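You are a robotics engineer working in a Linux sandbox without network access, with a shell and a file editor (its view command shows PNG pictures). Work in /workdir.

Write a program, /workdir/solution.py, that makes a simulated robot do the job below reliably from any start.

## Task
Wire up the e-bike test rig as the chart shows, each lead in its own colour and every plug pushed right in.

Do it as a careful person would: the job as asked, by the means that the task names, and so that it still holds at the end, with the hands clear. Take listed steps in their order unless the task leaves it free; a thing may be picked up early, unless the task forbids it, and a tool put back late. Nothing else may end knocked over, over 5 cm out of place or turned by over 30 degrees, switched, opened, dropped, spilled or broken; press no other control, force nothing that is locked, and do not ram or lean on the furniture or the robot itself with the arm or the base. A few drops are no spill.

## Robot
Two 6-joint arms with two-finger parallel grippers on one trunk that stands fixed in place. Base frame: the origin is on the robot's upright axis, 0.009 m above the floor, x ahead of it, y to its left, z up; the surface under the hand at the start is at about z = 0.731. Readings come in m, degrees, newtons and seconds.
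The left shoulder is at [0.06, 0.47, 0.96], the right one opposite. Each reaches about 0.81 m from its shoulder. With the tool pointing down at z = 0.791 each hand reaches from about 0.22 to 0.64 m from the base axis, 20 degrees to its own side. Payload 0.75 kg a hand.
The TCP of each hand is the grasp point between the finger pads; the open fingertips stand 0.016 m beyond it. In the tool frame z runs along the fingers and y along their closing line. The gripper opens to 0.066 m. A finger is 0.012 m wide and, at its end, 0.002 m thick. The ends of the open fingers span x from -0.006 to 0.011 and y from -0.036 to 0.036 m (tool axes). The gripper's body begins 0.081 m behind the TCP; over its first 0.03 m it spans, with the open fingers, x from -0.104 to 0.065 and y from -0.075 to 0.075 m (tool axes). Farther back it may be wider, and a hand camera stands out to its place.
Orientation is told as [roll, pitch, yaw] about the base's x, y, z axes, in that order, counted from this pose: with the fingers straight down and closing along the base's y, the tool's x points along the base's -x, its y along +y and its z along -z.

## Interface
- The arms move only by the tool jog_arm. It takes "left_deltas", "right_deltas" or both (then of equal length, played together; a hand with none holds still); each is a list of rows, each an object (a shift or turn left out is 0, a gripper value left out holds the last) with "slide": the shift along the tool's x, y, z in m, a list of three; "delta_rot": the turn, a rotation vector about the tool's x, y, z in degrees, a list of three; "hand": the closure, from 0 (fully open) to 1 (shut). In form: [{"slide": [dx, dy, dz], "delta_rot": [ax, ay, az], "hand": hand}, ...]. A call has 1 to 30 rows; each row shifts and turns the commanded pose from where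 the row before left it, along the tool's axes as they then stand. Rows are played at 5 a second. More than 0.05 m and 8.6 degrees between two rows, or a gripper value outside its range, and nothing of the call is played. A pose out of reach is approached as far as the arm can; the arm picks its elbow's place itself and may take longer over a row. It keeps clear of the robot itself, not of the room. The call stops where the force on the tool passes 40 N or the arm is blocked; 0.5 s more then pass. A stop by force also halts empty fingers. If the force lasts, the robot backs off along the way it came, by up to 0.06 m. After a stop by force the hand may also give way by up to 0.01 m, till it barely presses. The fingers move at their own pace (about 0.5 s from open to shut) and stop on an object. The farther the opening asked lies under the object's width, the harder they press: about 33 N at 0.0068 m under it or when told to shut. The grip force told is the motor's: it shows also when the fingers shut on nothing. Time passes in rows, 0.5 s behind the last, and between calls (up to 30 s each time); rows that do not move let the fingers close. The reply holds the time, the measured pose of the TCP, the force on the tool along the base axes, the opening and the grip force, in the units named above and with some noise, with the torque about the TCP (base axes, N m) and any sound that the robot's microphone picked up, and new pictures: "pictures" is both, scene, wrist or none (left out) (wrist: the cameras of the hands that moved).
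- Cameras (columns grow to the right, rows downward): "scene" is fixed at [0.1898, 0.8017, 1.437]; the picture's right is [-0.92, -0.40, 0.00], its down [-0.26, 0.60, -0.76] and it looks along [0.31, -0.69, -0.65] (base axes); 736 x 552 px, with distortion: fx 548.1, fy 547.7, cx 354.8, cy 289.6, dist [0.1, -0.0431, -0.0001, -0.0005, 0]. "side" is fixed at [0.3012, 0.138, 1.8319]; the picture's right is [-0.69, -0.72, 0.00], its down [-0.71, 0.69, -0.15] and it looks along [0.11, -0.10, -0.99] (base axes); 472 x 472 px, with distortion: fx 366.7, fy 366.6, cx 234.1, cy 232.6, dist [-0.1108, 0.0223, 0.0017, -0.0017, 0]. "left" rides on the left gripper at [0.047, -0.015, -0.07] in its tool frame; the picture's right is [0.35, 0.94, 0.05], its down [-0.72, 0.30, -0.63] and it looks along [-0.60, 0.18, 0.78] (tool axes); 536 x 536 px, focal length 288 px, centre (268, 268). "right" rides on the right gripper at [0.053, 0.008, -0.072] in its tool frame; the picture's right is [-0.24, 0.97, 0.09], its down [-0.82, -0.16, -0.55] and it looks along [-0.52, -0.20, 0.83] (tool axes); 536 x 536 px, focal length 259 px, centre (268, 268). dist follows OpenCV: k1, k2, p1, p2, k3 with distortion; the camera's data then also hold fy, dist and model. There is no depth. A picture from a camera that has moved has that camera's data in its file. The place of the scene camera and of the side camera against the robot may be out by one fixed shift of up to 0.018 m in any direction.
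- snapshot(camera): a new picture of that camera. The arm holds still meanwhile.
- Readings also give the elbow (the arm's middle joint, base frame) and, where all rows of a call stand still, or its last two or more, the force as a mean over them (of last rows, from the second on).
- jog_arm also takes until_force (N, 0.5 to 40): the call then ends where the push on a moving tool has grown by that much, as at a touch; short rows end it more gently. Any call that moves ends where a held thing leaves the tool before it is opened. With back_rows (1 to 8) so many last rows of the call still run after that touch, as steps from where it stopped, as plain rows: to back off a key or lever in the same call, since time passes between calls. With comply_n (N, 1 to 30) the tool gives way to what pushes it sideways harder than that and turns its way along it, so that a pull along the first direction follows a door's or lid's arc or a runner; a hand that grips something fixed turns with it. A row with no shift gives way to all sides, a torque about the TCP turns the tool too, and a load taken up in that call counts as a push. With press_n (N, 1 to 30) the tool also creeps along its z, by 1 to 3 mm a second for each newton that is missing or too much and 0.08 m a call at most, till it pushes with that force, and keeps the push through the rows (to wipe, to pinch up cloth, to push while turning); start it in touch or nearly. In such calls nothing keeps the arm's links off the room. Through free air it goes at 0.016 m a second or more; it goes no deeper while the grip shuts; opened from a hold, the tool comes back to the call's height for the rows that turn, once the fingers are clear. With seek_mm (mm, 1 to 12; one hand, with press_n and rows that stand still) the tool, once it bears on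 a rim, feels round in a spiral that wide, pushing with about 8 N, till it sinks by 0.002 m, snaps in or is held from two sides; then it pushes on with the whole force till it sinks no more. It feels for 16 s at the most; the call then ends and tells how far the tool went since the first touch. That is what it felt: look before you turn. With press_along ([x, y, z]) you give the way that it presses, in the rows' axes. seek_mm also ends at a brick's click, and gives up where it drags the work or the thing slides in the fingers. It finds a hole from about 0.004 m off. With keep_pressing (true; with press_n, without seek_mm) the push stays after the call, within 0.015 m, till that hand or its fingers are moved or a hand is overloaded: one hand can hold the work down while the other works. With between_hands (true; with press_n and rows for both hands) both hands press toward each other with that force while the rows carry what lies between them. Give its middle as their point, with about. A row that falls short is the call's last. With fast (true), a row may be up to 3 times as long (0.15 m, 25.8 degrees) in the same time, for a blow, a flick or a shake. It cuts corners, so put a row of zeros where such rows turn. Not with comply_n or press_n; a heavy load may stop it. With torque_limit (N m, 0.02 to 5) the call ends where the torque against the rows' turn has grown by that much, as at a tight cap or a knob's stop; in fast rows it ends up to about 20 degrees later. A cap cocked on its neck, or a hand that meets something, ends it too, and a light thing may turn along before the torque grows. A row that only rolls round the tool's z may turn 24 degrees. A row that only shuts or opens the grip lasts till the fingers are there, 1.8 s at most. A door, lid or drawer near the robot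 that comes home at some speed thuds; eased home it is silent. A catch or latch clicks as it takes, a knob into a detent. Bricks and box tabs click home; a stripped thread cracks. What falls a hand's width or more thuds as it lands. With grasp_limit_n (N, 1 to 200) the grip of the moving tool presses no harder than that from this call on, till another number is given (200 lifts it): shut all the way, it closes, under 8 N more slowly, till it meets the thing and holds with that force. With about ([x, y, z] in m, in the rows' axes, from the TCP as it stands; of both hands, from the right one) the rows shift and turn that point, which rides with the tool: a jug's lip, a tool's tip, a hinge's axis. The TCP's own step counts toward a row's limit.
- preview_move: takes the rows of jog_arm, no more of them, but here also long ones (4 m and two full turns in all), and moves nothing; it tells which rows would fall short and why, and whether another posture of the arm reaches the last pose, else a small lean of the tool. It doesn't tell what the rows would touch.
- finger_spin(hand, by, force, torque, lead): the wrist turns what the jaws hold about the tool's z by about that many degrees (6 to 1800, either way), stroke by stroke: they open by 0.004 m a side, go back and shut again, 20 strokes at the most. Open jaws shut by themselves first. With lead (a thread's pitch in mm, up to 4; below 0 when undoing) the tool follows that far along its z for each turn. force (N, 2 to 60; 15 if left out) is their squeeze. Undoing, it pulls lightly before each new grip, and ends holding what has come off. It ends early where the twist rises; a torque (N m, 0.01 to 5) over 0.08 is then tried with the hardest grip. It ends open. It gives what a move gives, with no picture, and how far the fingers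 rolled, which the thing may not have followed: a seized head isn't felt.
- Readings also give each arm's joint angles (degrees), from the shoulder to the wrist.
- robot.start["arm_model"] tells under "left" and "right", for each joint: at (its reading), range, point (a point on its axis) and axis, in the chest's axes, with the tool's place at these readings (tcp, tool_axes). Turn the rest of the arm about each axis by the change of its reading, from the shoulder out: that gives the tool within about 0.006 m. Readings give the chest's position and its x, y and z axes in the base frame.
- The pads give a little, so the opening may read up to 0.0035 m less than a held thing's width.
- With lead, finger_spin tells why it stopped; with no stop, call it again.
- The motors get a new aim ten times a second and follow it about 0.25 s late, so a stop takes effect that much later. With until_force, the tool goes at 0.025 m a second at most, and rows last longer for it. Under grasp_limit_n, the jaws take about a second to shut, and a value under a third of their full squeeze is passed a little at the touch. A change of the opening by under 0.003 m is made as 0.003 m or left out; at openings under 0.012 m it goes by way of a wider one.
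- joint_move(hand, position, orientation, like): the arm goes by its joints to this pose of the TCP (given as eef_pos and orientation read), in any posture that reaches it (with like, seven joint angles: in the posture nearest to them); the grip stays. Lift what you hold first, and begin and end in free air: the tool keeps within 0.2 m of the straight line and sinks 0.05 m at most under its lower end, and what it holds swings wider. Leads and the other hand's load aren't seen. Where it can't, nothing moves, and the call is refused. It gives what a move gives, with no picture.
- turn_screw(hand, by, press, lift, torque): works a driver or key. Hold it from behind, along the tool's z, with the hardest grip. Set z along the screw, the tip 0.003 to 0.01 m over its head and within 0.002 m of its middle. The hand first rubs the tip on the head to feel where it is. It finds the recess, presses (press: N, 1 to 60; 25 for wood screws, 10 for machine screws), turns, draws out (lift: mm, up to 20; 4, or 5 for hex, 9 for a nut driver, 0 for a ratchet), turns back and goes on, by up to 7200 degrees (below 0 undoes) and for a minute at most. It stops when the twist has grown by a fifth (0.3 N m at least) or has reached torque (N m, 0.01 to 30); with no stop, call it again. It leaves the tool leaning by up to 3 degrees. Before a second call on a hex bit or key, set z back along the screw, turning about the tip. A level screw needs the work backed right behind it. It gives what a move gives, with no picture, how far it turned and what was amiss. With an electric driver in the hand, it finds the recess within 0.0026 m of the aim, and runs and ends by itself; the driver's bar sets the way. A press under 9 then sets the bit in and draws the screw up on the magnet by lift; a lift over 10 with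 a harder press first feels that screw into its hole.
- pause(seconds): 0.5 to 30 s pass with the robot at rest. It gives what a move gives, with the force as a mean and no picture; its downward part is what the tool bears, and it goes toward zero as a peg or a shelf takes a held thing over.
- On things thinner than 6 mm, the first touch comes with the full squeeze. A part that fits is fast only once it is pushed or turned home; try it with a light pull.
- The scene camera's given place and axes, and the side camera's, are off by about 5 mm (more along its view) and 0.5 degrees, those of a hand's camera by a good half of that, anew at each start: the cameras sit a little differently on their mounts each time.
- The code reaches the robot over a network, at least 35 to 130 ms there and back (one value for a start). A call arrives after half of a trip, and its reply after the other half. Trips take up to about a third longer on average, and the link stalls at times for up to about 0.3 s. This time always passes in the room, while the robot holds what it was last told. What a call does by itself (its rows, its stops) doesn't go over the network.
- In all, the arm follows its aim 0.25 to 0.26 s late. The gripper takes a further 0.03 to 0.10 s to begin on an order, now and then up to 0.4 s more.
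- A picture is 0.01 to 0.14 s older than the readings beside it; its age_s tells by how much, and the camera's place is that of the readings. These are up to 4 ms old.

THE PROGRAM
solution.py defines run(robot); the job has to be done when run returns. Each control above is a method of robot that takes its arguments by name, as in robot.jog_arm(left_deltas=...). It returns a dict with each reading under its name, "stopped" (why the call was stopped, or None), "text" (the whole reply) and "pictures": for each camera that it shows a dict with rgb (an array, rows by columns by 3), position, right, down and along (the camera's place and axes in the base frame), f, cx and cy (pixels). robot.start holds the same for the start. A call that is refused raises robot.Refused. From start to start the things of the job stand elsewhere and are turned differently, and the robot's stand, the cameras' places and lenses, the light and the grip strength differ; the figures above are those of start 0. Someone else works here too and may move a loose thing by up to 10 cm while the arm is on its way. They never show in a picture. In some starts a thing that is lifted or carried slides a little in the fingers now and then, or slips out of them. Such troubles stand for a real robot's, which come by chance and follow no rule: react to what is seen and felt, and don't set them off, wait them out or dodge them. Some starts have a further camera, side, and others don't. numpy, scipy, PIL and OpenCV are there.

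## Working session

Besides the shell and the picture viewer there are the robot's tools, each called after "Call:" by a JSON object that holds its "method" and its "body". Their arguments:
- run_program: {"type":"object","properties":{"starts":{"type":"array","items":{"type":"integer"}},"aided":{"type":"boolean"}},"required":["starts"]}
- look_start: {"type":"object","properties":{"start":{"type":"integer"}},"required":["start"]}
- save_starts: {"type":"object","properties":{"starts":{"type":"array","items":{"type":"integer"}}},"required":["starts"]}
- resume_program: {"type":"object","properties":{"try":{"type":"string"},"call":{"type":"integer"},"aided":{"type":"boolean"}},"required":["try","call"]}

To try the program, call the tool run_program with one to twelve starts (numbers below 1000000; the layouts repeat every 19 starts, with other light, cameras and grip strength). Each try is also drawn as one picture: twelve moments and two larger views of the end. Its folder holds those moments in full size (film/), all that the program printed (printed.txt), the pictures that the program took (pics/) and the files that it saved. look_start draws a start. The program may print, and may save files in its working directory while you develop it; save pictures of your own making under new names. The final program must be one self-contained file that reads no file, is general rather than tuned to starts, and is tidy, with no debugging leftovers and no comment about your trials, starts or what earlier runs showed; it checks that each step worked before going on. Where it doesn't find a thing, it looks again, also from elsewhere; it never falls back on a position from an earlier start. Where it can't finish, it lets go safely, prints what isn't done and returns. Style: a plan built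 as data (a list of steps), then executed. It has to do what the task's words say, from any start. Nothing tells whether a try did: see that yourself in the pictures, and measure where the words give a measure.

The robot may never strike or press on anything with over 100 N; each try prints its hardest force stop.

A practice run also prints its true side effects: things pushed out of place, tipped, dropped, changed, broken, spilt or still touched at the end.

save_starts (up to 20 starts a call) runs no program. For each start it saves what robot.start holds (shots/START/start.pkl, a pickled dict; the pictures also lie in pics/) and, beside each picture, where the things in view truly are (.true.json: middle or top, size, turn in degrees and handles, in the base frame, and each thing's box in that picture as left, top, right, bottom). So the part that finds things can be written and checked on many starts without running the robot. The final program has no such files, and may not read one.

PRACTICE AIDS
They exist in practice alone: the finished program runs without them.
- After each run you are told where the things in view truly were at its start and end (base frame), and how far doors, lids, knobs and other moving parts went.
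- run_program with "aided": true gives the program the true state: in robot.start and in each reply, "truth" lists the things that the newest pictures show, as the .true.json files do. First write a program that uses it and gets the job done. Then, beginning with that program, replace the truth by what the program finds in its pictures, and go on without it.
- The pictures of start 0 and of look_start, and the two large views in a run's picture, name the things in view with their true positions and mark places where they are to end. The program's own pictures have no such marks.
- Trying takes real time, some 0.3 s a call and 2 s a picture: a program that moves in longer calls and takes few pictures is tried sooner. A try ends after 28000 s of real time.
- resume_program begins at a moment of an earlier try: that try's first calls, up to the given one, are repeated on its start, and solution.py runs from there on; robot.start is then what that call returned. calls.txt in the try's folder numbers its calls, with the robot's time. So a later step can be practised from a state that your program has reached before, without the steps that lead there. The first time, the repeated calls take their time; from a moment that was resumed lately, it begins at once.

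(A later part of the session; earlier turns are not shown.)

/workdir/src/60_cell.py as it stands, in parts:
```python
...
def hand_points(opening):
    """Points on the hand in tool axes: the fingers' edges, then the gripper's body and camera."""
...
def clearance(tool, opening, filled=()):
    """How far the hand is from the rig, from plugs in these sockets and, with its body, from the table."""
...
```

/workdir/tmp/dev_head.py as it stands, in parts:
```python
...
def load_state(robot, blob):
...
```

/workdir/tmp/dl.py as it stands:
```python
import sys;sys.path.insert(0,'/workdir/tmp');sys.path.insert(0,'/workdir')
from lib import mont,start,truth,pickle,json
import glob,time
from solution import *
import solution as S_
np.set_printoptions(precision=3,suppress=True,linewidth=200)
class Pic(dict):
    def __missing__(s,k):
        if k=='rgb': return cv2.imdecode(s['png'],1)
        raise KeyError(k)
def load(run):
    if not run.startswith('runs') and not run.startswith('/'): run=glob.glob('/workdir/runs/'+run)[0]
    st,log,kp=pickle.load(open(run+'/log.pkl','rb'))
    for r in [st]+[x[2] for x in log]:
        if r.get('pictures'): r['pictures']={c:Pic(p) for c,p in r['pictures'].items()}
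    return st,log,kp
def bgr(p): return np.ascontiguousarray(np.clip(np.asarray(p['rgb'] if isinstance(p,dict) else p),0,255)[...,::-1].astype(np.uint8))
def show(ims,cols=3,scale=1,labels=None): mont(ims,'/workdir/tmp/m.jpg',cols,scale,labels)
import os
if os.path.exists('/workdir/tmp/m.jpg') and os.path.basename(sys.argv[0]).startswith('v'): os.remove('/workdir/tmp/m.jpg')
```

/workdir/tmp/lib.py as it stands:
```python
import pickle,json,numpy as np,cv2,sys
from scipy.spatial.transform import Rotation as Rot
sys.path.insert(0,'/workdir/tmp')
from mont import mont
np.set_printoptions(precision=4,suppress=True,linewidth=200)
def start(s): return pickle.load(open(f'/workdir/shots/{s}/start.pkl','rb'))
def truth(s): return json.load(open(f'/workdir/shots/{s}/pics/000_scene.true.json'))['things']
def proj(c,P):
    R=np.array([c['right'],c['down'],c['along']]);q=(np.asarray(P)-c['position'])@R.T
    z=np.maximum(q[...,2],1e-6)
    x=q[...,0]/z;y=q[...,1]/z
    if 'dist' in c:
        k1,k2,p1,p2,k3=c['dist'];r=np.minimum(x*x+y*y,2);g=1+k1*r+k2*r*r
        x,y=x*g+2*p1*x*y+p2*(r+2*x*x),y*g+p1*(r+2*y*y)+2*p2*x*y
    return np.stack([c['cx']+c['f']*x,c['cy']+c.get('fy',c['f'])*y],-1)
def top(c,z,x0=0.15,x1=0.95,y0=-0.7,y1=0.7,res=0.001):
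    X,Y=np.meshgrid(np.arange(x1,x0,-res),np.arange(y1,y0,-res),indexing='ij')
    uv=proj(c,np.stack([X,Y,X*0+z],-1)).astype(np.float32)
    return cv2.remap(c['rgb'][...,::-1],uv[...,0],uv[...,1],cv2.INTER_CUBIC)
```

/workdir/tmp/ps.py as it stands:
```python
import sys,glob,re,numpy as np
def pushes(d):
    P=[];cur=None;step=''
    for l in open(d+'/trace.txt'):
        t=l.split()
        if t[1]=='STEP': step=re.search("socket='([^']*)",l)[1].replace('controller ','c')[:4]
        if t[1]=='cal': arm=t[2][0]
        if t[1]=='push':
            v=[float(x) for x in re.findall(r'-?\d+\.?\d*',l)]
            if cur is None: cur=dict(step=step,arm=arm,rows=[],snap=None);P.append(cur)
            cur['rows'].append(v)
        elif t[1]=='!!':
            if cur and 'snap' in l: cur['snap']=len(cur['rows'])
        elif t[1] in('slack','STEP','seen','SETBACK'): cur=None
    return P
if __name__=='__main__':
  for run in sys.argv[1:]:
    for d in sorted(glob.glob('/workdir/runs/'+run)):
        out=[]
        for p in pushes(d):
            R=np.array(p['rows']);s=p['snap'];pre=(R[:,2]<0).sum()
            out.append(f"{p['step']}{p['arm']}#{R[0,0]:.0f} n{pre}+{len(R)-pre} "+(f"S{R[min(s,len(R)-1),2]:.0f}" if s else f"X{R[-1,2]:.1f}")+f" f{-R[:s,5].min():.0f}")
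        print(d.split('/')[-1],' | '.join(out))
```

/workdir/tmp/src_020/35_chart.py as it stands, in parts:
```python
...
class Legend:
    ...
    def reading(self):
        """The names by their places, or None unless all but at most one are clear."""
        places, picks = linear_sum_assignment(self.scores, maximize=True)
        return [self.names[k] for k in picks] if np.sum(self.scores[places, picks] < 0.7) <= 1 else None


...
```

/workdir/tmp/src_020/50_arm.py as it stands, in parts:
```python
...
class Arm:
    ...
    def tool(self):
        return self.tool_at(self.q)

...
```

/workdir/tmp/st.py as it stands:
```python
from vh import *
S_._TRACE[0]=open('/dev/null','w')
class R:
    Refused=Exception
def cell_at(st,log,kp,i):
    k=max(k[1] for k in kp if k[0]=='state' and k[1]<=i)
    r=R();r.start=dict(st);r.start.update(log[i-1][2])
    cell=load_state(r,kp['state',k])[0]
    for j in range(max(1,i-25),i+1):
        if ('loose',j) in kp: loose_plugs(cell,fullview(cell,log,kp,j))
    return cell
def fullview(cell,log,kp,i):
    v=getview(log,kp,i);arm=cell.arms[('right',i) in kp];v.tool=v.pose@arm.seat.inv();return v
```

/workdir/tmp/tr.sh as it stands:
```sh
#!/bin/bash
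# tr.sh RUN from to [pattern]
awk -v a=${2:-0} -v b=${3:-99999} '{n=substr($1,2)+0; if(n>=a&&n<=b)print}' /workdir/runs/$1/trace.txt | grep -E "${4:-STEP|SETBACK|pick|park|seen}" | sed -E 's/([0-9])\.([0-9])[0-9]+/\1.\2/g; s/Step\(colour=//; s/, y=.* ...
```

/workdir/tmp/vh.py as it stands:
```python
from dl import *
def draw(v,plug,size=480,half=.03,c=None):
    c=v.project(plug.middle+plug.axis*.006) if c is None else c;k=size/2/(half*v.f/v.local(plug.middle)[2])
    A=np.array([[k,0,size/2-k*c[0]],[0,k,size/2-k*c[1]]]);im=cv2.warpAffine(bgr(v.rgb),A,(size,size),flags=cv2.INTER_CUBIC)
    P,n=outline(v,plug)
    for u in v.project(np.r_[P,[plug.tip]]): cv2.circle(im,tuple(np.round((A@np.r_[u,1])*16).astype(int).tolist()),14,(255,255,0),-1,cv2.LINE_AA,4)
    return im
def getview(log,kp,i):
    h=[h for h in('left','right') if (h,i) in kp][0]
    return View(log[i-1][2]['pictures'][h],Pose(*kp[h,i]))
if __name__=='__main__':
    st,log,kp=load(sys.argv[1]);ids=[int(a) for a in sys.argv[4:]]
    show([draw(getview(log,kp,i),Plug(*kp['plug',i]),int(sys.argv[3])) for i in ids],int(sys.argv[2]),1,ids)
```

View /workdir/tmp/m.jpg

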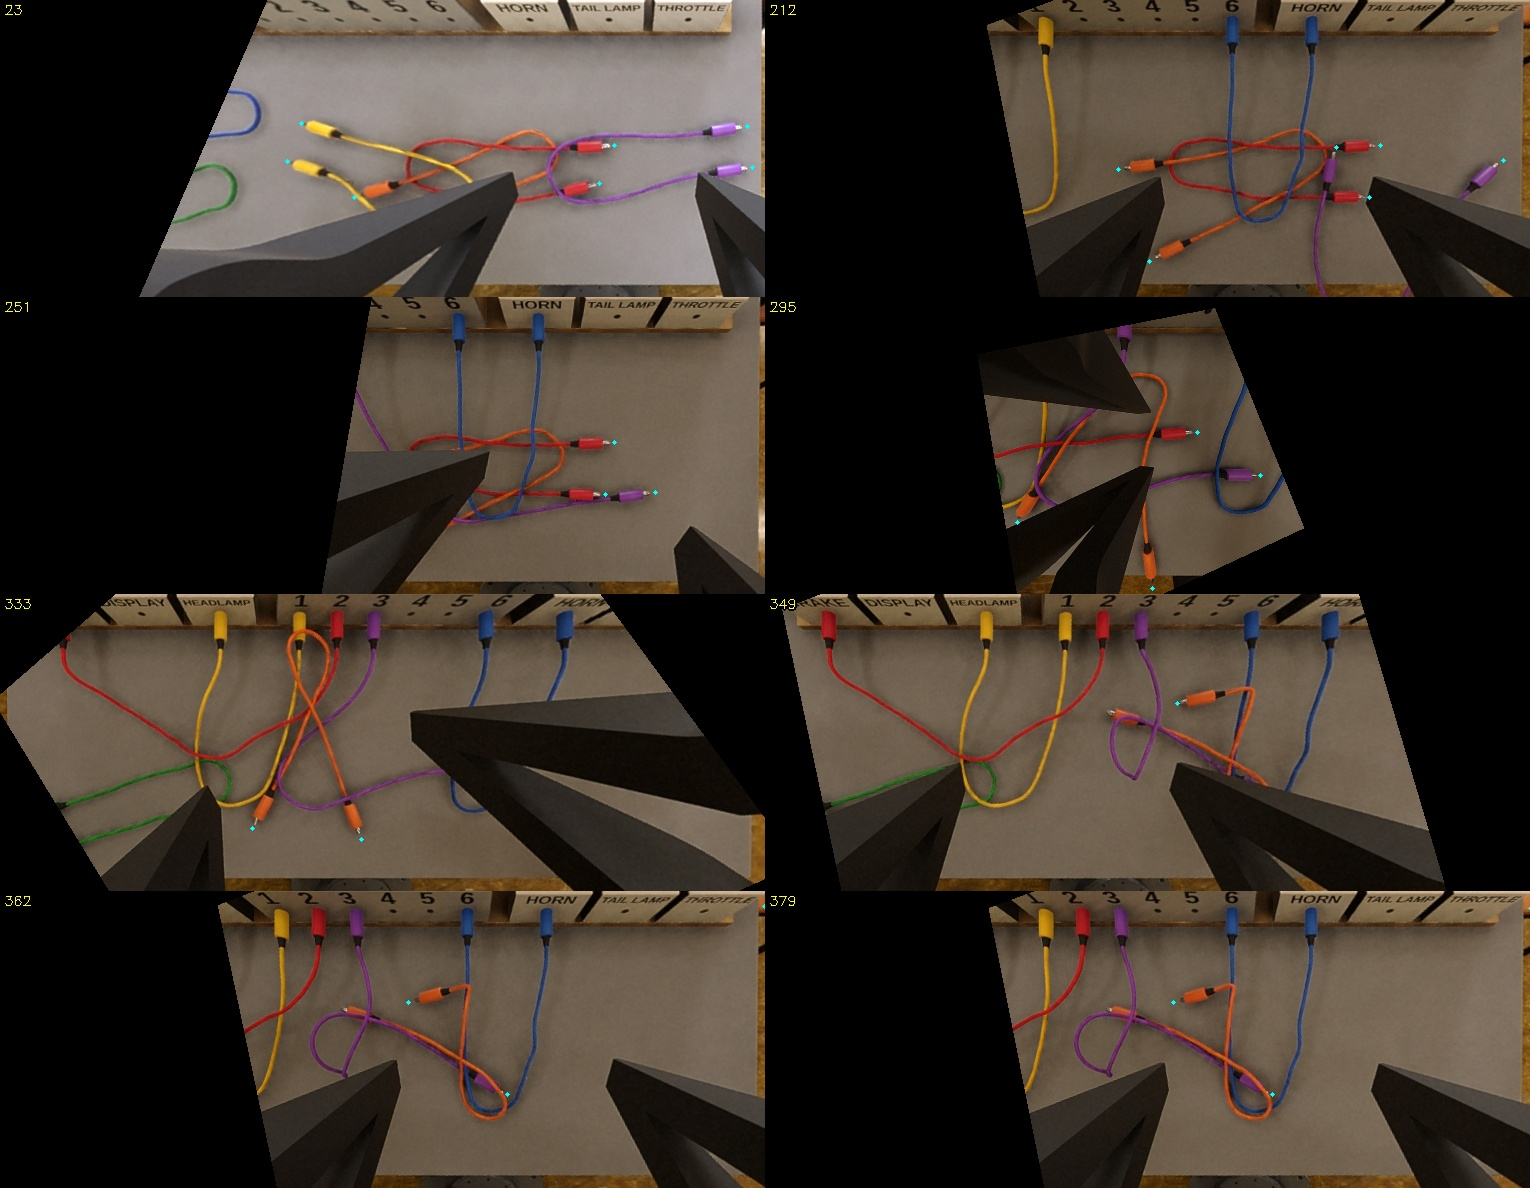

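```bash
cd /workdir/tmp; cat > lg.py <<'E'
from dl import *
np.set_printoptions(precision=1)
st,log,kp=load(sys.argv[1])
for i in range(int(sys.argv[2]),int(sys.argv[3])+1):
    n,k,r,_=log[i-1];s='left' if 'left_deltas' in k or k.get('hand')=='left' else 'right'
    print(i,n[:5],s[0],len(k.get(s+'_deltas',[])),np.round(np.array(r[s+'_eef_pos'])*1e3).astype(int),np.delete(r[s+'_joint angles'],2),'F',np.round(r[s+'_contact_force']).astype(int),'w',round(r[s+'_width']*1e3,1),(r['stopped'] or '')[11:50])
E
python3 lg.py 020_start20 334 347; for r in 0 7 38; do echo == $r; ./tr.sh 020_start$r 0 2000 'SETB|pick|park|!!' 100 | grep -v "heard: snap *$" | grep -v -E "pick [0-4]\.. .*True"; done
```

```text
334 jog_a l 10 [491 311 845] [ 23.9  50.   57.3  -8.5 101.6  -2.1] F [-6  2  0] w 36.0 
335 jog_a l 6 [467 324 793] [22.3 49.2 69.5 -5.3 90.4  5.6] F [ 1 -1  1] w 20.0 
336 jog_a l 4 [465 325 777] [22.1 51.  69.6 -5.2 89.3  5.8] F [-1  1  1] w 20.0 
337 jog_a l 2 [464 326 773] [22.1 51.6 69.4 -5.2 89.3  5.8] F [-4  2  2] w 20.0 
338 jog_a l 2 [465 326 772] [22.1 51.6 69.4 -5.2 89.1  5.8] F [-2  1  6] w 19.8 
339 jog_a l 2 [464 325 771] [22.2 51.8 69.4 -5.1 89.1  5.7] F [-1  0  4] w 3.0 
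340 jog_a l 8 [478 320 830] [22.  48.9 62.7 -5.3 98.8  4.3] F [ 0  0 -3] w 3.0 
341 jog_a l 30 [510 158 833] [ 28.2  31.  104.7 -93.9 -18.2 -28.8] F [ 6 12 -1] w 3.6 
342 jog_a l 19 [529 148 827] [  26.    36.1   96.  -107.3  -26.2  -34.7] F [ 3 -1 -2] w 3.5 row 6 (left hand): the arm was blocked;
343 jog_a l 1 [529 148 829] [  26.    35.8   96.2 -107.   -26.1  -34.9] F [ 3  1 -3] w 3.5 
344 jog_a l 2 [531 147 830] [  26.1   35.8   96.  -106.3  -25.8  -35.4] F [ 2  2 -3] w 3.5 
345 jog_a l 17 [556 131 836] [  25.4   42.6   77.8 -133.2  -39.8  -42.5] F [ 5 -2 -2] w 3.6 row 10 (left hand): the arm was blocked
346 jog_a l 1 [556 131 837] [  25.4   42.4   77.9 -132.9  -39.7  -42.6] F [ 2  1 -4] w 3.6 
347 jog_a l 1 [555 127 840] [  25.8   42.2   78.  -132.7  -39.7  -43.2] F [ 4 -2 -3] w 23.7 
== 0
#21 pick 10.1 left [-53.6 337.6 -32.9] 64.6 [31.0 0.0 -3.0] True [-19.8 30.1 101.4 37.1 52.7 70.1]
#51 !! 83.9 stopped in row 2 (left hand): the arm was blocked; the commanded pose is now the measure
#55 SETBACK the plug is not right in
#186 pick 5.7 left [-106.5 -187.4 -31.5] -77.0 [31.0 0.0 -3.0] True [-47.2 50.3 62.0 -26.6 44.1 -135
#272 pick 7.1 right [-147.0 -139.7 -28.7] -72.0 [12.0 9.0 -3.0] True [59.8 59.2 39.9 -14.8 82.7 -44.
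#320 SETBACK the left arm cannot reach there
#323 park 4.8 [-100.0 -140.0 -28.5] -63.0 [-47.1 43.4 74.6 -18.4 35.1 -153.4]
#332 pick 5.4 left [-97.0 -147.7 -29.1] -34.1 [25.0 0.0 -3.0] True [-54.2 45.8 68.8 7.9 43.1 154.2]
#384 !! 513.4 left hand out of reach, approached as far as the arm can: row 11 (row 11: the arm can'
#384 SETBACK a move was cut short (out of reach)
#387 !! 521.5 stopped in row 12 (left hand): the held thing left the tool; the commanded pose is now
#392 pick 18.5 left [-14.9 153.8 -28.6] 75.3 [25.0 -20.0 -3.0] False [-37.0 42.1 78.2 33.8 57.5 44.1
#400 park 7.0 [-170.0 90.0 -28.5] -145.8 [-23.6 38.8 82.4 -24.4 75.8 -48.1]
#408 pick 10.0 left [-119.7 132.0 -29.3] 179.6 [12.0 0.0 -3.0] True [-25.4 43.6 70.1 -8.0 78.5 -22.4
#436 !! 608.9 , the hardest at 40 N stopped in row 1 (left hand): the force on the tool passed its l
#437 !! 609.7 , the hardest at 40 N
#438 !! 610.5 , the hardest at 40 N
#439 !! 612.1 , the hardest at 40 N
#440 !! 613.5 , the hardest at 40 N
#441 !! 615.2 , the hardest at 40 N
#442 !! 616.5 , the hardest at 40 N
#443 !! 617.3 , the hardest at 40 N
#444 !! 618.0 , the hardest at 40 N
#445 !! 618.9 , the hardest at 40 N
#446 !! 619.7 , the hardest at 40 N
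#447 !! 620.4 , the hardest at 40 N
#448 !! 621.2 , the hardest at 40 N
#449 !! 622.0 , the hardest at 40 N
#450 !! 622.8 , the hardest at 40 N
#451 !! 623.5 , the hardest at 40 N
#452 !! 624.5 , the hardest at 40 N
#453 !! 626.1 , the hardest at 40 N
#454 !! 627.5 , the hardest at 40 N
#455 !! 629.3 , the hardest at 40 N
#456 !! 630.5 , the hardest at 40 N
#457 !! 631.3 , the hardest at 40 N
#458 !! 632.0 , the hardest at 40 N
#459 !! 632.8 , the hardest at 40 N
#460 !! 633.6 , the hardest at 40 N
#461 !! 634.4 , the hardest at 40 N
#462 !! 635.1 , the hardest at 40 N
#463 !! 635.9 , the hardest at 40 N
#464 !! 636.8 , the hardest at 40 N
#465 !! 637.5 , the hardest at 40 N
#466 !! 638.3 , the hardest at 40 N
#467 !! 639.0 , the hardest at 40 N
#468 !! 639.8 , the hardest at 40 N
#469 !! 640.6 , the hardest at 40 N
#470 !! 641.4 , the hardest at 40 N
#471 !! 642.4 , the hardest at 40 N
#472 !! 644.0 , the hardest at 40 N
#473 !! 645.5 , the hardest at 40 N
#474 !! 647.3 , the hardest at 40 N
#475 !! 648.3 , the hardest at 40 N
#476 !! 649.1 , the hardest at 40 N
#477 !! 649.9 , the hardest at 40 N
#478 !! 650.6 , the hardest at 40 N
#479 !! 651.4 , the hardest at 40 N
#480 !! 652.2 , the hardest at 40 N
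#481 !! 652.9 , the hardest at 40 N
#482 !! 653.7 , the hardest at 40 N
#483 !! 654.5 , the hardest at 40 N
#484 !! 655.3 , the hardest at 40 N
#485 !! 656.1 , the hardest at 40 N
#486 !! 656.9 , the hardest at 40 N
#487 !! 657.7 , the hardest at 40 N
#488 !! 659.3 , the hardest at 40 N
#488 SETBACK the plug did not go into the socket
#489 !! 660.0 , the hardest at 40 N
#490 !! 661.2 , the hardest at 40 N
#491 !! 663.1 , the hardest at 40 N
#492 !! 666.8 left hand out of reach, approached as far as the arm can: row 15 (row 15: the arm can'
#493 !! 667.5 , the hardest at 40 N
#494 !! 668.5 , the hardest at 40 N
#495 !! 669.9 , the hardest at 40 N
#496 !! 672.7 , the hardest at 40 N
#497 !! 674.5 , the hardest at 40 N
#498 !! 676.1 , the hardest at 40 N
#499 !! 679.4 , the hardest at 40 N
#500 !! 681.8 , the hardest at 40 N
#501 !! 685.4 , the hardest at 40 N
#502 !! 687.0 , the hardest at 40 N
#503 !! 689.0 , the hardest at 40 N
#504 !! 690.9 , the hardest at 40 N
#505 !! 693.2 , the hardest at 40 N
#506 !! 695.4 , the hardest at 40 N
#507 !! 697.0 , the hardest at 40 N
#508 !! 698.7 , the hardest at 40 N
#509 !! 700.3 , the hardest at 40 N
#509 SETBACK no hand can take the plug where it lies
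#510 !! 702.5 , the hardest at 40 N
#510 pick 13.0 left [-68.8 72.7 -27.1] -82.1 [31.0 9.0 -3.0] True [-19.5 30.2 101.6 -48.4 36.1 -79.0
#511 !! 705.3 , the hardest at 40 N
#512 !! 707.3 , the hardest at 40 N
#513 !! 708.7 , the hardest at 40 N
#514 !! 709.9 , the hardest at 40 N
#515 !! 711.0 , the hardest at 40 N
#516 !! 712.2 , the hardest at 40 N
#517 !! 714.4 , the hardest at 40 N
#518 !! 719.5 , the hardest at 40 N
#519 !! 721.1 , the hardest at 40 N
#520 !! 722.7 , the hardest at 40 N
#521 !! 723.6 , the hardest at 40 N
#522 !! 724.4 , the hardest at 40 N
#523 !! 725.2 , the hardest at 40 N
#524 !! 726.0 , the hardest at 40 N
#525 !! 726.7 , the hardest at 40 N
#526 !! 727.5 , the hardest at 40 N
#527 !! 728.2 , the hardest at 40 N
#528 !! 729.0 , the hardest at 40 N
#529 !! 729.8 , the hardest at 40 N
#530 !! 730.6 , the hardest at 40 N
#531 !! 731.3 , the hardest at 40 N
#532 !! 732.1 , the hardest at 40 N
#533 !! 732.9 , the hardest at 40 N
#534 !! 733.6 , the hardest at 40 N
#535 !! 734.4 , the hardest at 40 N
#536 !! 735.2 , the hardest at 40 N
#537 !! 735.9 , the hardest at 40 N
#538 !! 736.7 , the hardest at 40 N
#539 !! 737.5 , the hardest at 40 N
#540 !! 738.2 , the hardest at 40 N
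#541 !! 739.0 , the hardest at 40 N
#542 !! 740.7 , the hardest at 40 N
#543 !! 742.4 , the hardest at 40 N
#544 !! 744.2 , the hardest at 40 N
#545 !! 745.8 , the hardest at 40 N
#546 !! 746.9 , the hardest at 40 N
#547 !! 747.6 , the hardest at 40 N
#548 !! 748.4 , the hardest at 40 N
#549 !! 749.2 , the hardest at 40 N
#550 !! 749.9 , the hardest at 40 N
#551 !! 750.7 , the hardest at 40 N
#552 !! 751.5 , the hardest at 40 N
#553 !! 752.2 , the hardest at 40 N
#554 !! 753.0 , the hardest at 40 N
#555 !! 753.8 , the hardest at 40 N
#556 !! 754.5 , the hardest at 40 N
#557 !! 755.3 , the hardest at 40 N
#558 !! 756.1 , the hardest at 40 N
#559 !! 756.8 , the hardest at 40 N
#560 !! 757.6 , the hardest at 40 N
#561 !! 758.4 , the hardest at 40 N
#562 !! 759.1 , the hardest at 40 N
#563 !! 759.9 , the hardest at 40 N
#564 !! 760.7 , the hardest at 40 N
#565 !! 761.5 , the hardest at 40 N
#566 !! 762.2 heard: snap , the hardest at 40 N
#567 !! 763.0 , the hardest at 40 N
#568 !! 763.8 , the hardest at 40 N
#569 !! 765.5 , the hardest at 40 N
#570 !! 766.5 , the hardest at 40 N
#571 !! 768.5 , the hardest at 40 N
#572 !! 771.4 , the hardest at 40 N
#573 !! 776.8 , the hardest at 40 N
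#574 !! 778.6 , the hardest at 40 N
#575 !! 780.0 , the hardest at 40 N
#576 !! 781.1 , the hardest at 40 N
#577 !! 782.1 , the hardest at 40 N
#578 !! 783.3 , the hardest at 40 N
#579 !! 785.2 , the hardest at 40 N
#580 !! 788.5 , the hardest at 40 N
#581 !! 790.4 , the hardest at 40 N
#582 !! 791.9 , the hardest at 40 N
#583 !! 792.8 , the hardest at 40 N
#584 !! 793.6 , the hardest at 40 N
#585 !! 794.3 , the hardest at 40 N
#586 !! 795.1 , the hardest at 40 N
#587 !! 795.9 , the hardest at 40 N
#588 !! 796.6 , the hardest at 40 N
#589 !! 797.4 , the hardest at 40 N
#590 !! 798.2 , the hardest at 40 N
#591 !! 798.9 , the hardest at 40 N
#592 !! 799.9 , the hardest at 40 N
#593 !! 800.8 , the hardest at 40 N
#594 !! 801.5 , the hardest at 40 N
#595 !! 802.5 , the hardest at 40 N
#596 !! 803.5 , the hardest at 40 N
#597 !! 804.4 , the hardest at 40 N
#598 !! 805.4 , the hardest at 40 N
#599 !! 806.2 , the hardest at 40 N
#600 !! 807.1 , the hardest at 40 N
#601 !! 808.1 , the hardest at 40 N
#602 !! 809.1 , the hardest at 40 N
#603 !! 809.8 , the hardest at 40 N
#604 !! 810.8 , the hardest at 40 N
#605 !! 811.8 , the hardest at 40 N
#606 !! 812.5 heard: snap , the hardest at 40 N
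#607 !! 813.4 , the hardest at 40 N
#608 !! 814.1 , the hardest at 40 N
#609 !! 816.3 , the hardest at 40 N
#610 !! 817.1 , the hardest at 40 N
#611 !! 819.1 , the hardest at 40 N
#612 !! 821.0 , the hardest at 40 N
#613 !! 824.2 , the hardest at 40 N
#614 !! 826.1 , the hardest at 40 N
#615 !! 827.2 , the hardest at 40 N
#616 !! 828.2 , the hardest at 40 N
#617 !! 829.2 , the hardest at 40 N
#618 !! 830.4 , the hardest at 40 N
#619 !! 832.5 , the hardest at 40 N
#620 !! 837.2 , the hardest at 40 N
#621 !! 838.9 , the hardest at 40 N
#622 !! 840.5 , the hardest at 40 N
#623 !! 841.3 , the hardest at 40 N
#624 !! 842.1 , the hardest at 40 N
#625 !! 842.9 , the hardest at 40 N
#626 !! 843.6 , the hardest at 40 N
#627 !! 844.4 , the hardest at 40 N
#628 !! 845.1 , the hardest at 40 N
#629 !! 845.9 , the hardest at 40 N
#630 !! 846.7 , the hardest at 40 N
#631 !! 847.4 , the hardest at 40 N
#632 !! 848.2 , the hardest at 40 N
#633 !! 849.0 , the hardest at 40 N
#634 !! 849.7 , the hardest at 40 N
#635 !! 850.5 , the hardest at 40 N
#636 !! 851.4 , the hardest at 40 N
#637 !! 852.1 , the hardest at 40 N
#638 !! 852.9 , the hardest at 40 N
#639 !! 853.7 , the hardest at 40 N
#640 !! 854.5 , the hardest at 40 N
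#641 !! 855.2 , the hardest at 40 N
#642 !! 856.0 , the hardest at 40 N
#643 !! 856.8 , the hardest at 40 N
#644 !! 857.5 , the hardest at 40 N
#645 !! 858.3 , the hardest at 40 N
#646 !! 859.0 , the hardest at 40 N
#647 !! 859.8 , the hardest at 40 N
#648 !! 860.6 heard: snap , the hardest at 40 N
#649 !! 861.4 , the hardest at 40 N
#650 !! 862.1 , the hardest at 40 N
#651 !! 863.5 , the hardest at 40 N
#652 !! 864.5 , the hardest at 40 N
#653 !! 866.2 , the hardest at 40 N
#654 !! 868.0 , the hardest at 40 N
#655 !! 870.2 , the hardest at 40 N
#656 !! 872.6 , the hardest at 40 N
#657 !! 876.3 , the hardest at 40 N
#658 !! 877.9 , the hardest at 40 N
#659 !! 879.7 , the hardest at 40 N
#660 !! 881.3 , the hardest at 40 N
#660 pick 9.9 left [-213.5 96.5 -28.3] 68.6 [25.0 0.0 -3.0] False [-55.5 31.6 96.2 19.3 69.0 45.5]
#661 !! 885.1 , the hardest at 40 N
#662 !! 886.9 , the hardest at 40 N
#663 !! 888.1 , the hardest at 40 N
#664 !! 889.2 , the hardest at 40 N
#664 SETBACK the fingers did not get the plug
#665 !! 890.0 , the hardest at 40 N
#666 !! 891.0 , the hardest at 40 N
#667 !! 892.5 , the hardest at 40 N
#668 !! 894.1 , the hardest at 40 N
#668 pick 9.9 left [-207.0 93.7 -27.1] 66.6 [25.0 0.0 -3.0] False [-55.3 32.0 95.5 20.0 68.6 47.3]
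#669 !! 897.0 , the hardest at 40 N
#670 !! 898.9 , the hardest at 40 N
#671 !! 900.1 , the hardest at 40 N
#672 !! 901.1 , the hardest at 40 N
#673 !! 902.1 , the hardest at 40 N
#674 !! 903.2 , the hardest at 40 N
#675 !! 905.4 , the hardest at 40 N
#676 !! 908.6 , the hardest at 40 N
#676 park 2.0 [-140.0 -60.0 -28.5] 6.9 [-59.8 38.6 82.8 25.9 52.4 97.3]
#677 !! 910.2 , the hardest at 40 N
#678 !! 911.3 , the hardest at 40 N
#679 !! 912.3 , the hardest at 40 N
#680 !! 913.3 , the hardest at 40 N
#681 !! 914.0 , the hardest at 40 N
#682 !! 915.0 , the hardest at 40 N
#683 !! 917.0 , the hardest at 40 N
#684 !! 918.5 , the hardest at 40 N
#685 !! 920.5 , the hardest at 40 N
#686 !! 924.3 , the hardest at 40 N
#687 !! 927.7 , the hardest at 40 N
#688 !! 929.8 , the hardest at 40 N
#689 !! 931.0 , the hardest at 40 N
#690 !! 931.9 , the hardest at 40 N
#691 !! 932.9 , the hardest at 40 N
#692 !! 934.1 , the hardest at 40 N
#693 !! 936.4 , the hardest at 40 N
#694 !! 939.5 , the hardest at 40 N
#695 !! 941.4 , the hardest at 40 N
#696 !! 943.0 , the hardest at 40 N
#697 !! 943.9 , the hardest at 40 N
#698 !! 944.6 , the hardest at 40 N
#699 !! 945.4 , the hardest at 40 N
#700 !! 946.2 , the hardest at 40 N
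#701 !! 946.9 , the hardest at 40 N
#702 !! 947.7 , the hardest at 40 N
#703 !! 948.5 , the hardest at 40 N
#704 !! 949.2 , the hardest at 40 N
#705 !! 950.0 , the hardest at 40 N
#706 !! 950.8 , the hardest at 40 N
#707 !! 951.5 , the hardest at 40 N
#708 !! 952.3 , the hardest at 40 N
#709 !! 953.1 , the hardest at 40 N
#710 !! 953.8 , the hardest at 40 N
#711 !! 954.6 , the hardest at 40 N
#712 !! 955.4 , the hardest at 40 N
#713 !! 956.1 heard: snap , the hardest at 40 N
#714 !! 956.9 , the hardest at 40 N
#715 !! 957.7 , the hardest at 40 N
#716 !! 958.8 , the hardest at 40 N
#717 !! 960.2 , the hardest at 40 N
#718 !! 962.2 , the hardest at 40 N
#719 !! 964.2 , the hardest at 40 N
#720 !! 968.3 , the hardest at 40 N
#721 !! 970.7 , the hardest at 40 N
#722 !! 972.9 , the hardest at 40 N
#723 !! 974.1 , the hardest at 40 N
#724 !! 975.2 , the hardest at 40 N
#725 !! 976.2 , the hardest at 40 N
#726 !! 977.4 , the hardest at 40 N
#727 !! 979.5 , the hardest at 40 N
#728 !! 983.6 , the hardest at 40 N
#729 !! 985.3 , the hardest at 40 N
#730 !! 987.0 , the hardest at 40 N
#731 !! 987.9 , the hardest at 40 N
#732 !! 988.7 , the hardest at 40 N
#733 !! 989.4 , the hardest at 40 N
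#734 !! 990.2 , the hardest at 40 N
#735 !! 991.0 , the hardest at 40 N
#736 !! 991.7 , the hardest at 40 N
#737 !! 992.5 , the hardest at 40 N
#738 !! 993.3 , the hardest at 40 N
#739 !! 994.2 , the hardest at 40 N
#740 !! 995.2 , the hardest at 40 N
#741 !! 996.0 , the hardest at 40 N
#742 !! 996.7 , the hardest at 40 N
#743 !! 997.7 , the hardest at 40 N
#744 !! 998.5 , the hardest at 40 N
#745 !! 999.4 , the hardest at 40 N
#746 !! 1000.2 , the hardest at 40 N
#747 !! 1001.0 heard: snap , the hardest at 40 N
#748 !! 1001.7 , the hardest at 40 N
#749 !! 1002.5 , the hardest at 40 N
#750 !! 1003.9 , the hardest at 40 N
#751 !! 1004.8 , the hardest at 40 N
#752 !! 1006.8 , the hardest at 40 N
#753 !! 1010.0 , the hardest at 40 N
#754 !! 1011.7 , the hardest at 40 N
#755 !! 1015.1 , the hardest at 40 N
#756 !! 1016.8 , the hardest at 40 N
#757 !! 1020.3 , the hardest at 40 N
#758 !! 1022.1 , the hardest at 40 N
#759 !! 1023.8 , the hardest at 40 N
#760 !! 1025.5 , the hardest at 40 N
#761 !! 1027.0 , the hardest at 40 N
== 7
#26 pick 12.6 right [-36.8 2.7 -30.9] 89.6 [12.0 -10.0 -3.0] False [46.5 51.3 53.8 -1.9 57.0 133.3]
#34 park 4.4 [-200.0 80.0 -28.5] 111.8 [59.6 51.6 52.4 6.5 66.9 123.1]
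#43 pick 7.9 right [-80.9 13.1 -31.5] 81.4 [25.0 0.0 -3.0] False [45.8 42.7 72.7 16.9 43.8 130.9]
#52 park 2.5 [-170.0 90.0 -28.5] 95.2 [56.1 46.2 65.6 17.0 48.4 128.6]
#209 pick 15.6 left [-60.9 350.4 -34.0] 60.3 [25.0 0.0 -3.0] False [-32.2 26.3 103.4 28.6 57.6 67.6]
#217 park 10.5 [-230.0 -30.0 -28.5] -76.7 [-59.7 29.1 97.3 165.4 -28.8 25.3]
#298 pick 16.0 left [-96.3 126.5 -29.5] 107.2 [12.0 0.0 -3.0] False [-45.3 56.5 42.8 3.3 92.8 25.8]
#306 park 7.7 [-200.0 60.0 -28.5] 136.6 [-53.5 54.5 46.7 -4.2 91.9 -11.2]
#359 pick 6.1 right [-111.2 -13.1 -28.2] 44.1 [25.0 -9.0 -3.0] True [59.1 33.3 90.6 -26.7 32.9 -152.
#368 pick 8.4 right [-110.5 -14.1 -29.9] 50.9 [31.0 -9.0 -3.0] True [57.2 30.4 98.3 -28.7 20.1 -157.
#377 SETBACK the plug does not lie right in the fingers
#380 !! 581.8 heard: thud stopped in row 4 (right hand): the held thing left the tool; the commanded
#387 !! 592.4 right hand out of reach, approached as far as the arm can: row 1 (row 1: the arm would
#387 SETBACK a move was cut short (out of reach)
#390 pick 18.6 right [-272.6 -45.7 -29.8] 91.8 [25.0 0.0 -40.0] False [51.4 16.0 120.7 32.6 30.0 100
#398 park 3.5 [-140.0 -230.0 -28.5] 72.7 [18.2 9.6 130.9 36.7 29.6 90.7]
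#439 pick 8.2 right [-186.5 -260.2 -30.3] -76.6 [25.0 0.0 -3.0] False [53.7 26.0 103.5 -24.7 65.5 -4
#447 park 3.0 [-150.0 -20.0 -28.5] 20.0 [64.9 31.4 93.2 -29.8 37.1 -119.1]
#549 !! 829.9 , the hardest at 40 N stopped in row 1 (left hand): the force on the tool passed its l
#549 SETBACK a move was cut short (stopped in row 1 (left hand): the force on the tool passed its li
#550 !! 830.7 , the hardest at 40 N
#551 !! 831.7 , the hardest at 40 N
#552 !! 833.2 , the hardest at 40 N
#553 !! 834.0 , the hardest at 40 N
#554 !! 836.4 , the hardest at 40 N
#555 !! 839.5 , the hardest at 40 N
#556 !! 841.5 , the hardest at 40 N
#557 !! 842.6 , the hardest at 40 N
#558 !! 843.7 , the hardest at 40 N
#559 !! 844.6 , the hardest at 40 N
#560 !! 845.9 , the hardest at 40 N
#561 !! 848.1 , the hardest at 40 N
#562 !! 851.8 , the hardest at 40 N
#563 !! 853.5 , the hardest at 40 N
#564 !! 855.1 , the hardest at 40 N
#565 !! 856.0 , the hardest at 40 N
#566 !! 856.9 , the hardest at 40 N
#567 !! 857.7 , the hardest at 40 N
#568 !! 858.5 , the hardest at 40 N
#569 !! 859.2 , the hardest at 40 N
#570 !! 860.0 , the hardest at 40 N
#571 !! 860.9 , the hardest at 40 N
#572 !! 861.6 , the hardest at 40 N
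#573 !! 862.5 , the hardest at 40 N
#574 !! 863.3 , the hardest at 40 N
#575 !! 864.1 , the hardest at 40 N
#576 !! 865.1 , the hardest at 40 N
#577 !! 866.1 , the hardest at 40 N
#578 !! 867.1 , the hardest at 40 N
#579 !! 867.9 , the hardest at 40 N
#580 !! 868.9 , the hardest at 40 N
#581 !! 869.6 , the hardest at 40 N
#582 !! 870.8 , the hardest at 40 N
#583 !! 871.6 , the hardest at 40 N
#584 !! 872.7 , the hardest at 40 N
#585 !! 873.7 , the hardest at 40 N
#586 !! 874.5 heard: snap , the hardest at 40 N
#587 !! 875.4 , the hardest at 40 N
#588 !! 876.2 , the hardest at 40 N
#589 !! 878.2 , the hardest at 40 N
#590 !! 879.2 , the hardest at 40 N
#591 !! 881.2 , the hardest at 40 N
#592 !! 883.2 , the hardest at 40 N
#593 !! 886.1 , the hardest at 40 N
#594 !! 887.9 , the hardest at 40 N
#595 !! 889.1 , the hardest at 40 N
#596 !! 890.1 , the hardest at 40 N
#597 !! 891.1 , the hardest at 40 N
#598 !! 892.3 , the hardest at 40 N
#599 !! 894.6 , the hardest at 40 N
#600 !! 899.2 , the hardest at 40 N
#601 !! 900.9 , the hardest at 40 N
#602 !! 902.5 , the hardest at 40 N
#603 !! 903.4 , the hardest at 40 N
#604 !! 904.1 , the hardest at 40 N
#605 !! 905.0 , the hardest at 40 N
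#606 !! 905.8 , the hardest at 40 N
#607 !! 906.5 , the hardest at 40 N
#608 !! 907.3 , the hardest at 40 N
#609 !! 908.1 , the hardest at 40 N
#610 !! 908.9 , the hardest at 40 N
#611 !! 909.8 , the hardest at 40 N
#612 !! 910.6 , the hardest at 40 N
#613 !! 911.4 , the hardest at 40 N
#614 !! 912.2 , the hardest at 40 N
#615 !! 913.0 , the hardest at 40 N
#616 !! 913.8 , the hardest at 40 N
#617 !! 914.6 , the hardest at 40 N
#618 !! 915.4 , the hardest at 40 N
#619 !! 916.2 , the hardest at 40 N
#620 !! 917.0 , the hardest at 40 N
#621 !! 917.9 , the hardest at 40 N
#622 !! 918.6 , the hardest at 40 N
#623 !! 919.5 , the hardest at 40 N
#624 !! 920.3 , the hardest at 40 N
#625 !! 921.1 , the hardest at 40 N
#626 !! 921.9 heard: snap , the hardest at 40 N
#627 !! 922.7 , the hardest at 40 N
#628 !! 923.5 , the hardest at 40 N
#629 !! 924.9 , the hardest at 40 N
#630 !! 925.9 , the hardest at 40 N
#631 !! 927.7 , the hardest at 40 N
#632 !! 931.0 , the hardest at 40 N
#633 !! 932.6 , the hardest at 40 N
#634 !! 934.3 , the hardest at 40 N
#635 !! 937.5 , the hardest at 40 N
#636 !! 939.5 , the hardest at 40 N
#637 !! 943.3 , the hardest at 40 N
#638 !! 944.9 , the hardest at 40 N
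#639 !! 946.6 , the hardest at 40 N
#640 !! 948.0 , the hardest at 40 N
== 38
#253 SETBACK the plug is not right in
#406 pick 7.3 left [-199.7 -145.4 -29.9] -91.3 [37.0 0.0 -3.0] True [-5.2 30.0 101.4 131.5 -56.4 115
#525 pick 5.9 left [-221.5 104.1 -30.3] 72.7 [31.0 0.0 -3.0] True [-13.5 19.8 116.6 39.4 50.3 65.2]
```

```bash
cd /workdir/tmp; sed -i -E '/!! [0-9.]+ , the hardest at 40 N$/d; s/ ?, the hardest at 40 N//' ../runs/020*/trace.txt; sed -i 's/| cut -c1-${5:-170}/| grep -v "heard: snap *$" | cut -c1-${5:-170} | head -${6:-50}/' tr.sh
./tr.sh 020_start0 300 500 '!!' 330; ./tr.sh 020_start7 380 560 '!!' 330; python3 lg.py 020_start0 383 387;  python3 lg.py 020_start0 490 493; python3 lg.py 020_start7 385 387; python3 lg.py 020_start7 546 550
```

```text
#384 !! 513.4 left hand out of reach, approached as far as the arm can: row 11 (row 11: the arm can't take that pose from this posture; short by 0.0 m and 3.0 degrees) 
#387 !! 521.5 stopped in row 12 (left hand): the held thing left the tool; the commanded pose is now the measured one
#436 !! 608.9 stopped in row 1 (left hand): the force on the tool passed its limit at 40 N (the readings are from after the stop); the commanded pose is now the measured one
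#492 !! 666.8 left hand out of reach, approached as far as the arm can: row 15 (row 15: the arm can't take that pose from this posture; short by 0.0 m and 5.0 degrees)
#380 !! 581.8 heard: thud stopped in row 4 (right hand): the held thing left the tool; the commanded pose is now the measured one
#387 !! 592.4 right hand out of reach, approached as far as the arm can: row 1 (row 1: the arm would meet the robot's body; short by 0.0 m and 0.0 degrees)
#549 !! 829.9 stopped in row 1 (left hand): the force on the tool passed its limit at 40 N (the readings are from after the stop); the commanded pose is now the measured one
383 jog_a l 8 [449 107 816] [  36.1   34.9   91.5 -148.2  -37.4  -63.1] F [ 6 -5 -4] w 11.3 
384 jog_a l 23 [470 140 807] [  38.8   30.6  109.1  -73.5    0.  -104.5] F [ 0 -1 -1] w 11.3 
385 jog_a l 1 [471 139 808] [  38.8   30.5  109.   -74.4    0.  -104.1] F [ 1 -1 -2] w 11.3 
386 jog_a l 3 [478 133 815] [  38.9   30.5  107.7  -74.3    0.  -104.2] F [-1  0 -1] w 11.3 
387 jog_a l 13 [486 417 830] [  11.7   17.7  117.3  -22.7   26.7 -123.5] F [1 1 0] w 0.0 row 12 (left hand): the held thing left
490 jog_a l 3 [511 164 776] [ 40.6  39.8  93.7 136.3 -26.3  79.7] F [ 4 -3 -3] w 11.1 
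491 jog_a l 3 [512 162 807] [ 40.8  36.2  93.2 140.7 -29.4  75.1] F [-1 -1 -5] w 11.1 
492 jog_a l 30 [471 189 815] [ 34.7  25.9 115.3  72.3  -0.9  73.2] F [ 3 -3 -4] w 11.1 
493 jog_a l 1 [472 188 818] [ 34.7  25.5 115.3  71.   -0.8  74.7] F [ 3 -2 -2] w 11.1 
385 jog_a r 10 [239 -99 828] [  57.2   17.5  117.9 -151.9  -32.4  -62. ] F [-2 -2  1] w 36.0 
386 jog_a r 5 [236 -68 772] [  60.1   28.8  112.9 -147.1  -26.1  -66.1] F [ 0 -1  2] w 24.0 
387 jog_a r 3 [236 -68 770] [  60.1   29.2  112.9 -146.8  -25.9  -66.3] F [ 0 -2  1] w 24.0 
546 jog_a l 3 [326 371 763] [ 39.4  26.2 127.8 -37.7  48.9 -33.2] F [-2  1  2] w 24.0 
547 jog_a l 3 [325 372 761] [ 39.4  26.6 127.9 -38.   48.7 -32.8] F [-2  0  8] w 24.0 
548 jog_a l 2 [325 372 761] [ 39.5  26.7 127.9 -38.2  48.7 -32.5] F [-3  0 17] w 23.7 
549 jog_a l 2 [326 372 761] [ 39.6  26.7 127.9 -38.5  48.8 -32.3] F [ 1 -1  4] w 11.1 row 1 (left hand): the force on the too
550 jog_a l 1 [325 373 761] [ 39.4  26.7 127.8 -38.2  49.  -33.1] F [-1  0 -3] w 11.1 
```

```bash
cd /workdir/tmp; cat > t25.py <<'E'
from st import *
np.set_printoptions(precision=0)
def armat(st,log,kp,i,s):
    k=max(k[1] for k in kp if k[0]=='state' and k[1]<=i);r=R();r.start=dict(st);r.start.update(log[i-1][2])
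    cell=load_state(r,kp['state',k])[0];return cell.arms[s=='right']
if __name__=='__main__':
  for run,i,s in (('020_start20',341,'left'),('020_start20',342,'left'),('020_start20',345,'left'),('020_start7',387,'right')):
    st,log,kp=load(run);a=armat(st,log,kp,i,s);f,b=hand_points(a.width)
    B=a.tool(b);print(run,i,'tcp',a.tool.p*1e3,'z',a.tool.R[:,2]*100,'x',a.tool.R[:,0]*100,'clear',round(clearance(a.tool,a.width)*1e3),'low',B[B[:,2].argmin()]*1e3)
    B=a.reading(b);print('   base minx',B[B[:,0].argmin()]*1e3,B[B[:,2].argmin()]*1e3,'wrist',a.reading((0,0,-.2))*1e3)
    if i!=341: print(np.array([[*np.array(r['slide'])*1e3,*r.get('delta_rot',[0,0,0])] for r in log[i-1][1][s+'_deltas']][:11:3]))
E
python3 t25.py; python3 ps.py '020*' | cut -c1-150 | head -70
```

```text
020_start20 341 tcp [-152.  -71.   50.] z [ 30. -67. -68.] x [94. 31. 12.] clear 94 low [-279.  -29.   71.]
   base minx [360. 206. 880.] [378. 181. 849.] wrist [426. 274. 971.]
020_start20 342 tcp [-136.  -80.   42.] z [ 20. -69. -69.] x [96.  2. 26.] clear 72 low [-248.   -4.   51.]
   base minx [387. 190. 900.] [408. 208. 831.] wrist [462. 274. 967.]
[[-3.  6.  5. -1. -2.  5.]
 [-1.  6.  5. -1. -2.  6.]
 [ 2.  5.  5. -0. -2.  6.]
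 [ 3.  5.  5. -0. -2.  6.]]
020_start20 345 tcp [-111.  -94.   48.] z [  7. -62. -78.] x [ 72. -50.  47.] clear 67 low [-172.   27.   50.]
   base minx [435. 230. 889.] [482. 244. 832.] wrist [517. 253. 989.]
[[-3. 11.  5. -1. -2.  5.]
 [-2. 10.  6. -1. -2.  5.]
 [ 2. 10.  6. -1. -2.  5.]
 [ 5.  9.  6. -0. -2.  5.]]
020_start7 387 tcp [-273.  -58.   -5.] z [ -1.  41. -91.] x [-4. 91. 41.] clear 49 low [-298. -188.   26.]
   base minx [197. -28. 863.] [ 284. -189.  808.] wrist [ 251. -138.  957.]
[[-0.  1.  6.  0.  0. -0.]]
020_start0 HORNl#31 n6+14 X7.5 f32 | HORNr#61 n0+11 S10 f22 | c6l#86 n7+12 S9 f16 | c1l#118 n7+17 S9 f20 | HEADl#156 n6+18 S10 f22 | c3l#196 n4+16 X11
020_start20 HORNl#36 n7+14 S7 f24 | c6l#73 n6+16 S9 f31 | c1l#111 n5+23 X9.3 f33 | HEADl#156 n7+26 S10 f27 | c3l#222 n6+20 S10 f26 | BRAKl#268 n6+17 S
020_start38 HORNl#29 n7+17 S9 f20 | c6l#66 n4+20 S10 f28 | c1l#103 n5+20 S10 f17 | HEADl#141 n6+21 S10 f23 | c3l#181 n16+3 X-0.1 f11 | c3l#204 n6+6 X1
020_start7 c1l#71 n6+15 S9 f15 | HEADl#105 n5+17 S9 f17 | c3r#142 n8+13 S10 f20 | TAILr#176 n8+21 S10 f27 | HORNr#236 n9+13 S9 f14 | c6r#271 n7+16 S9 
```

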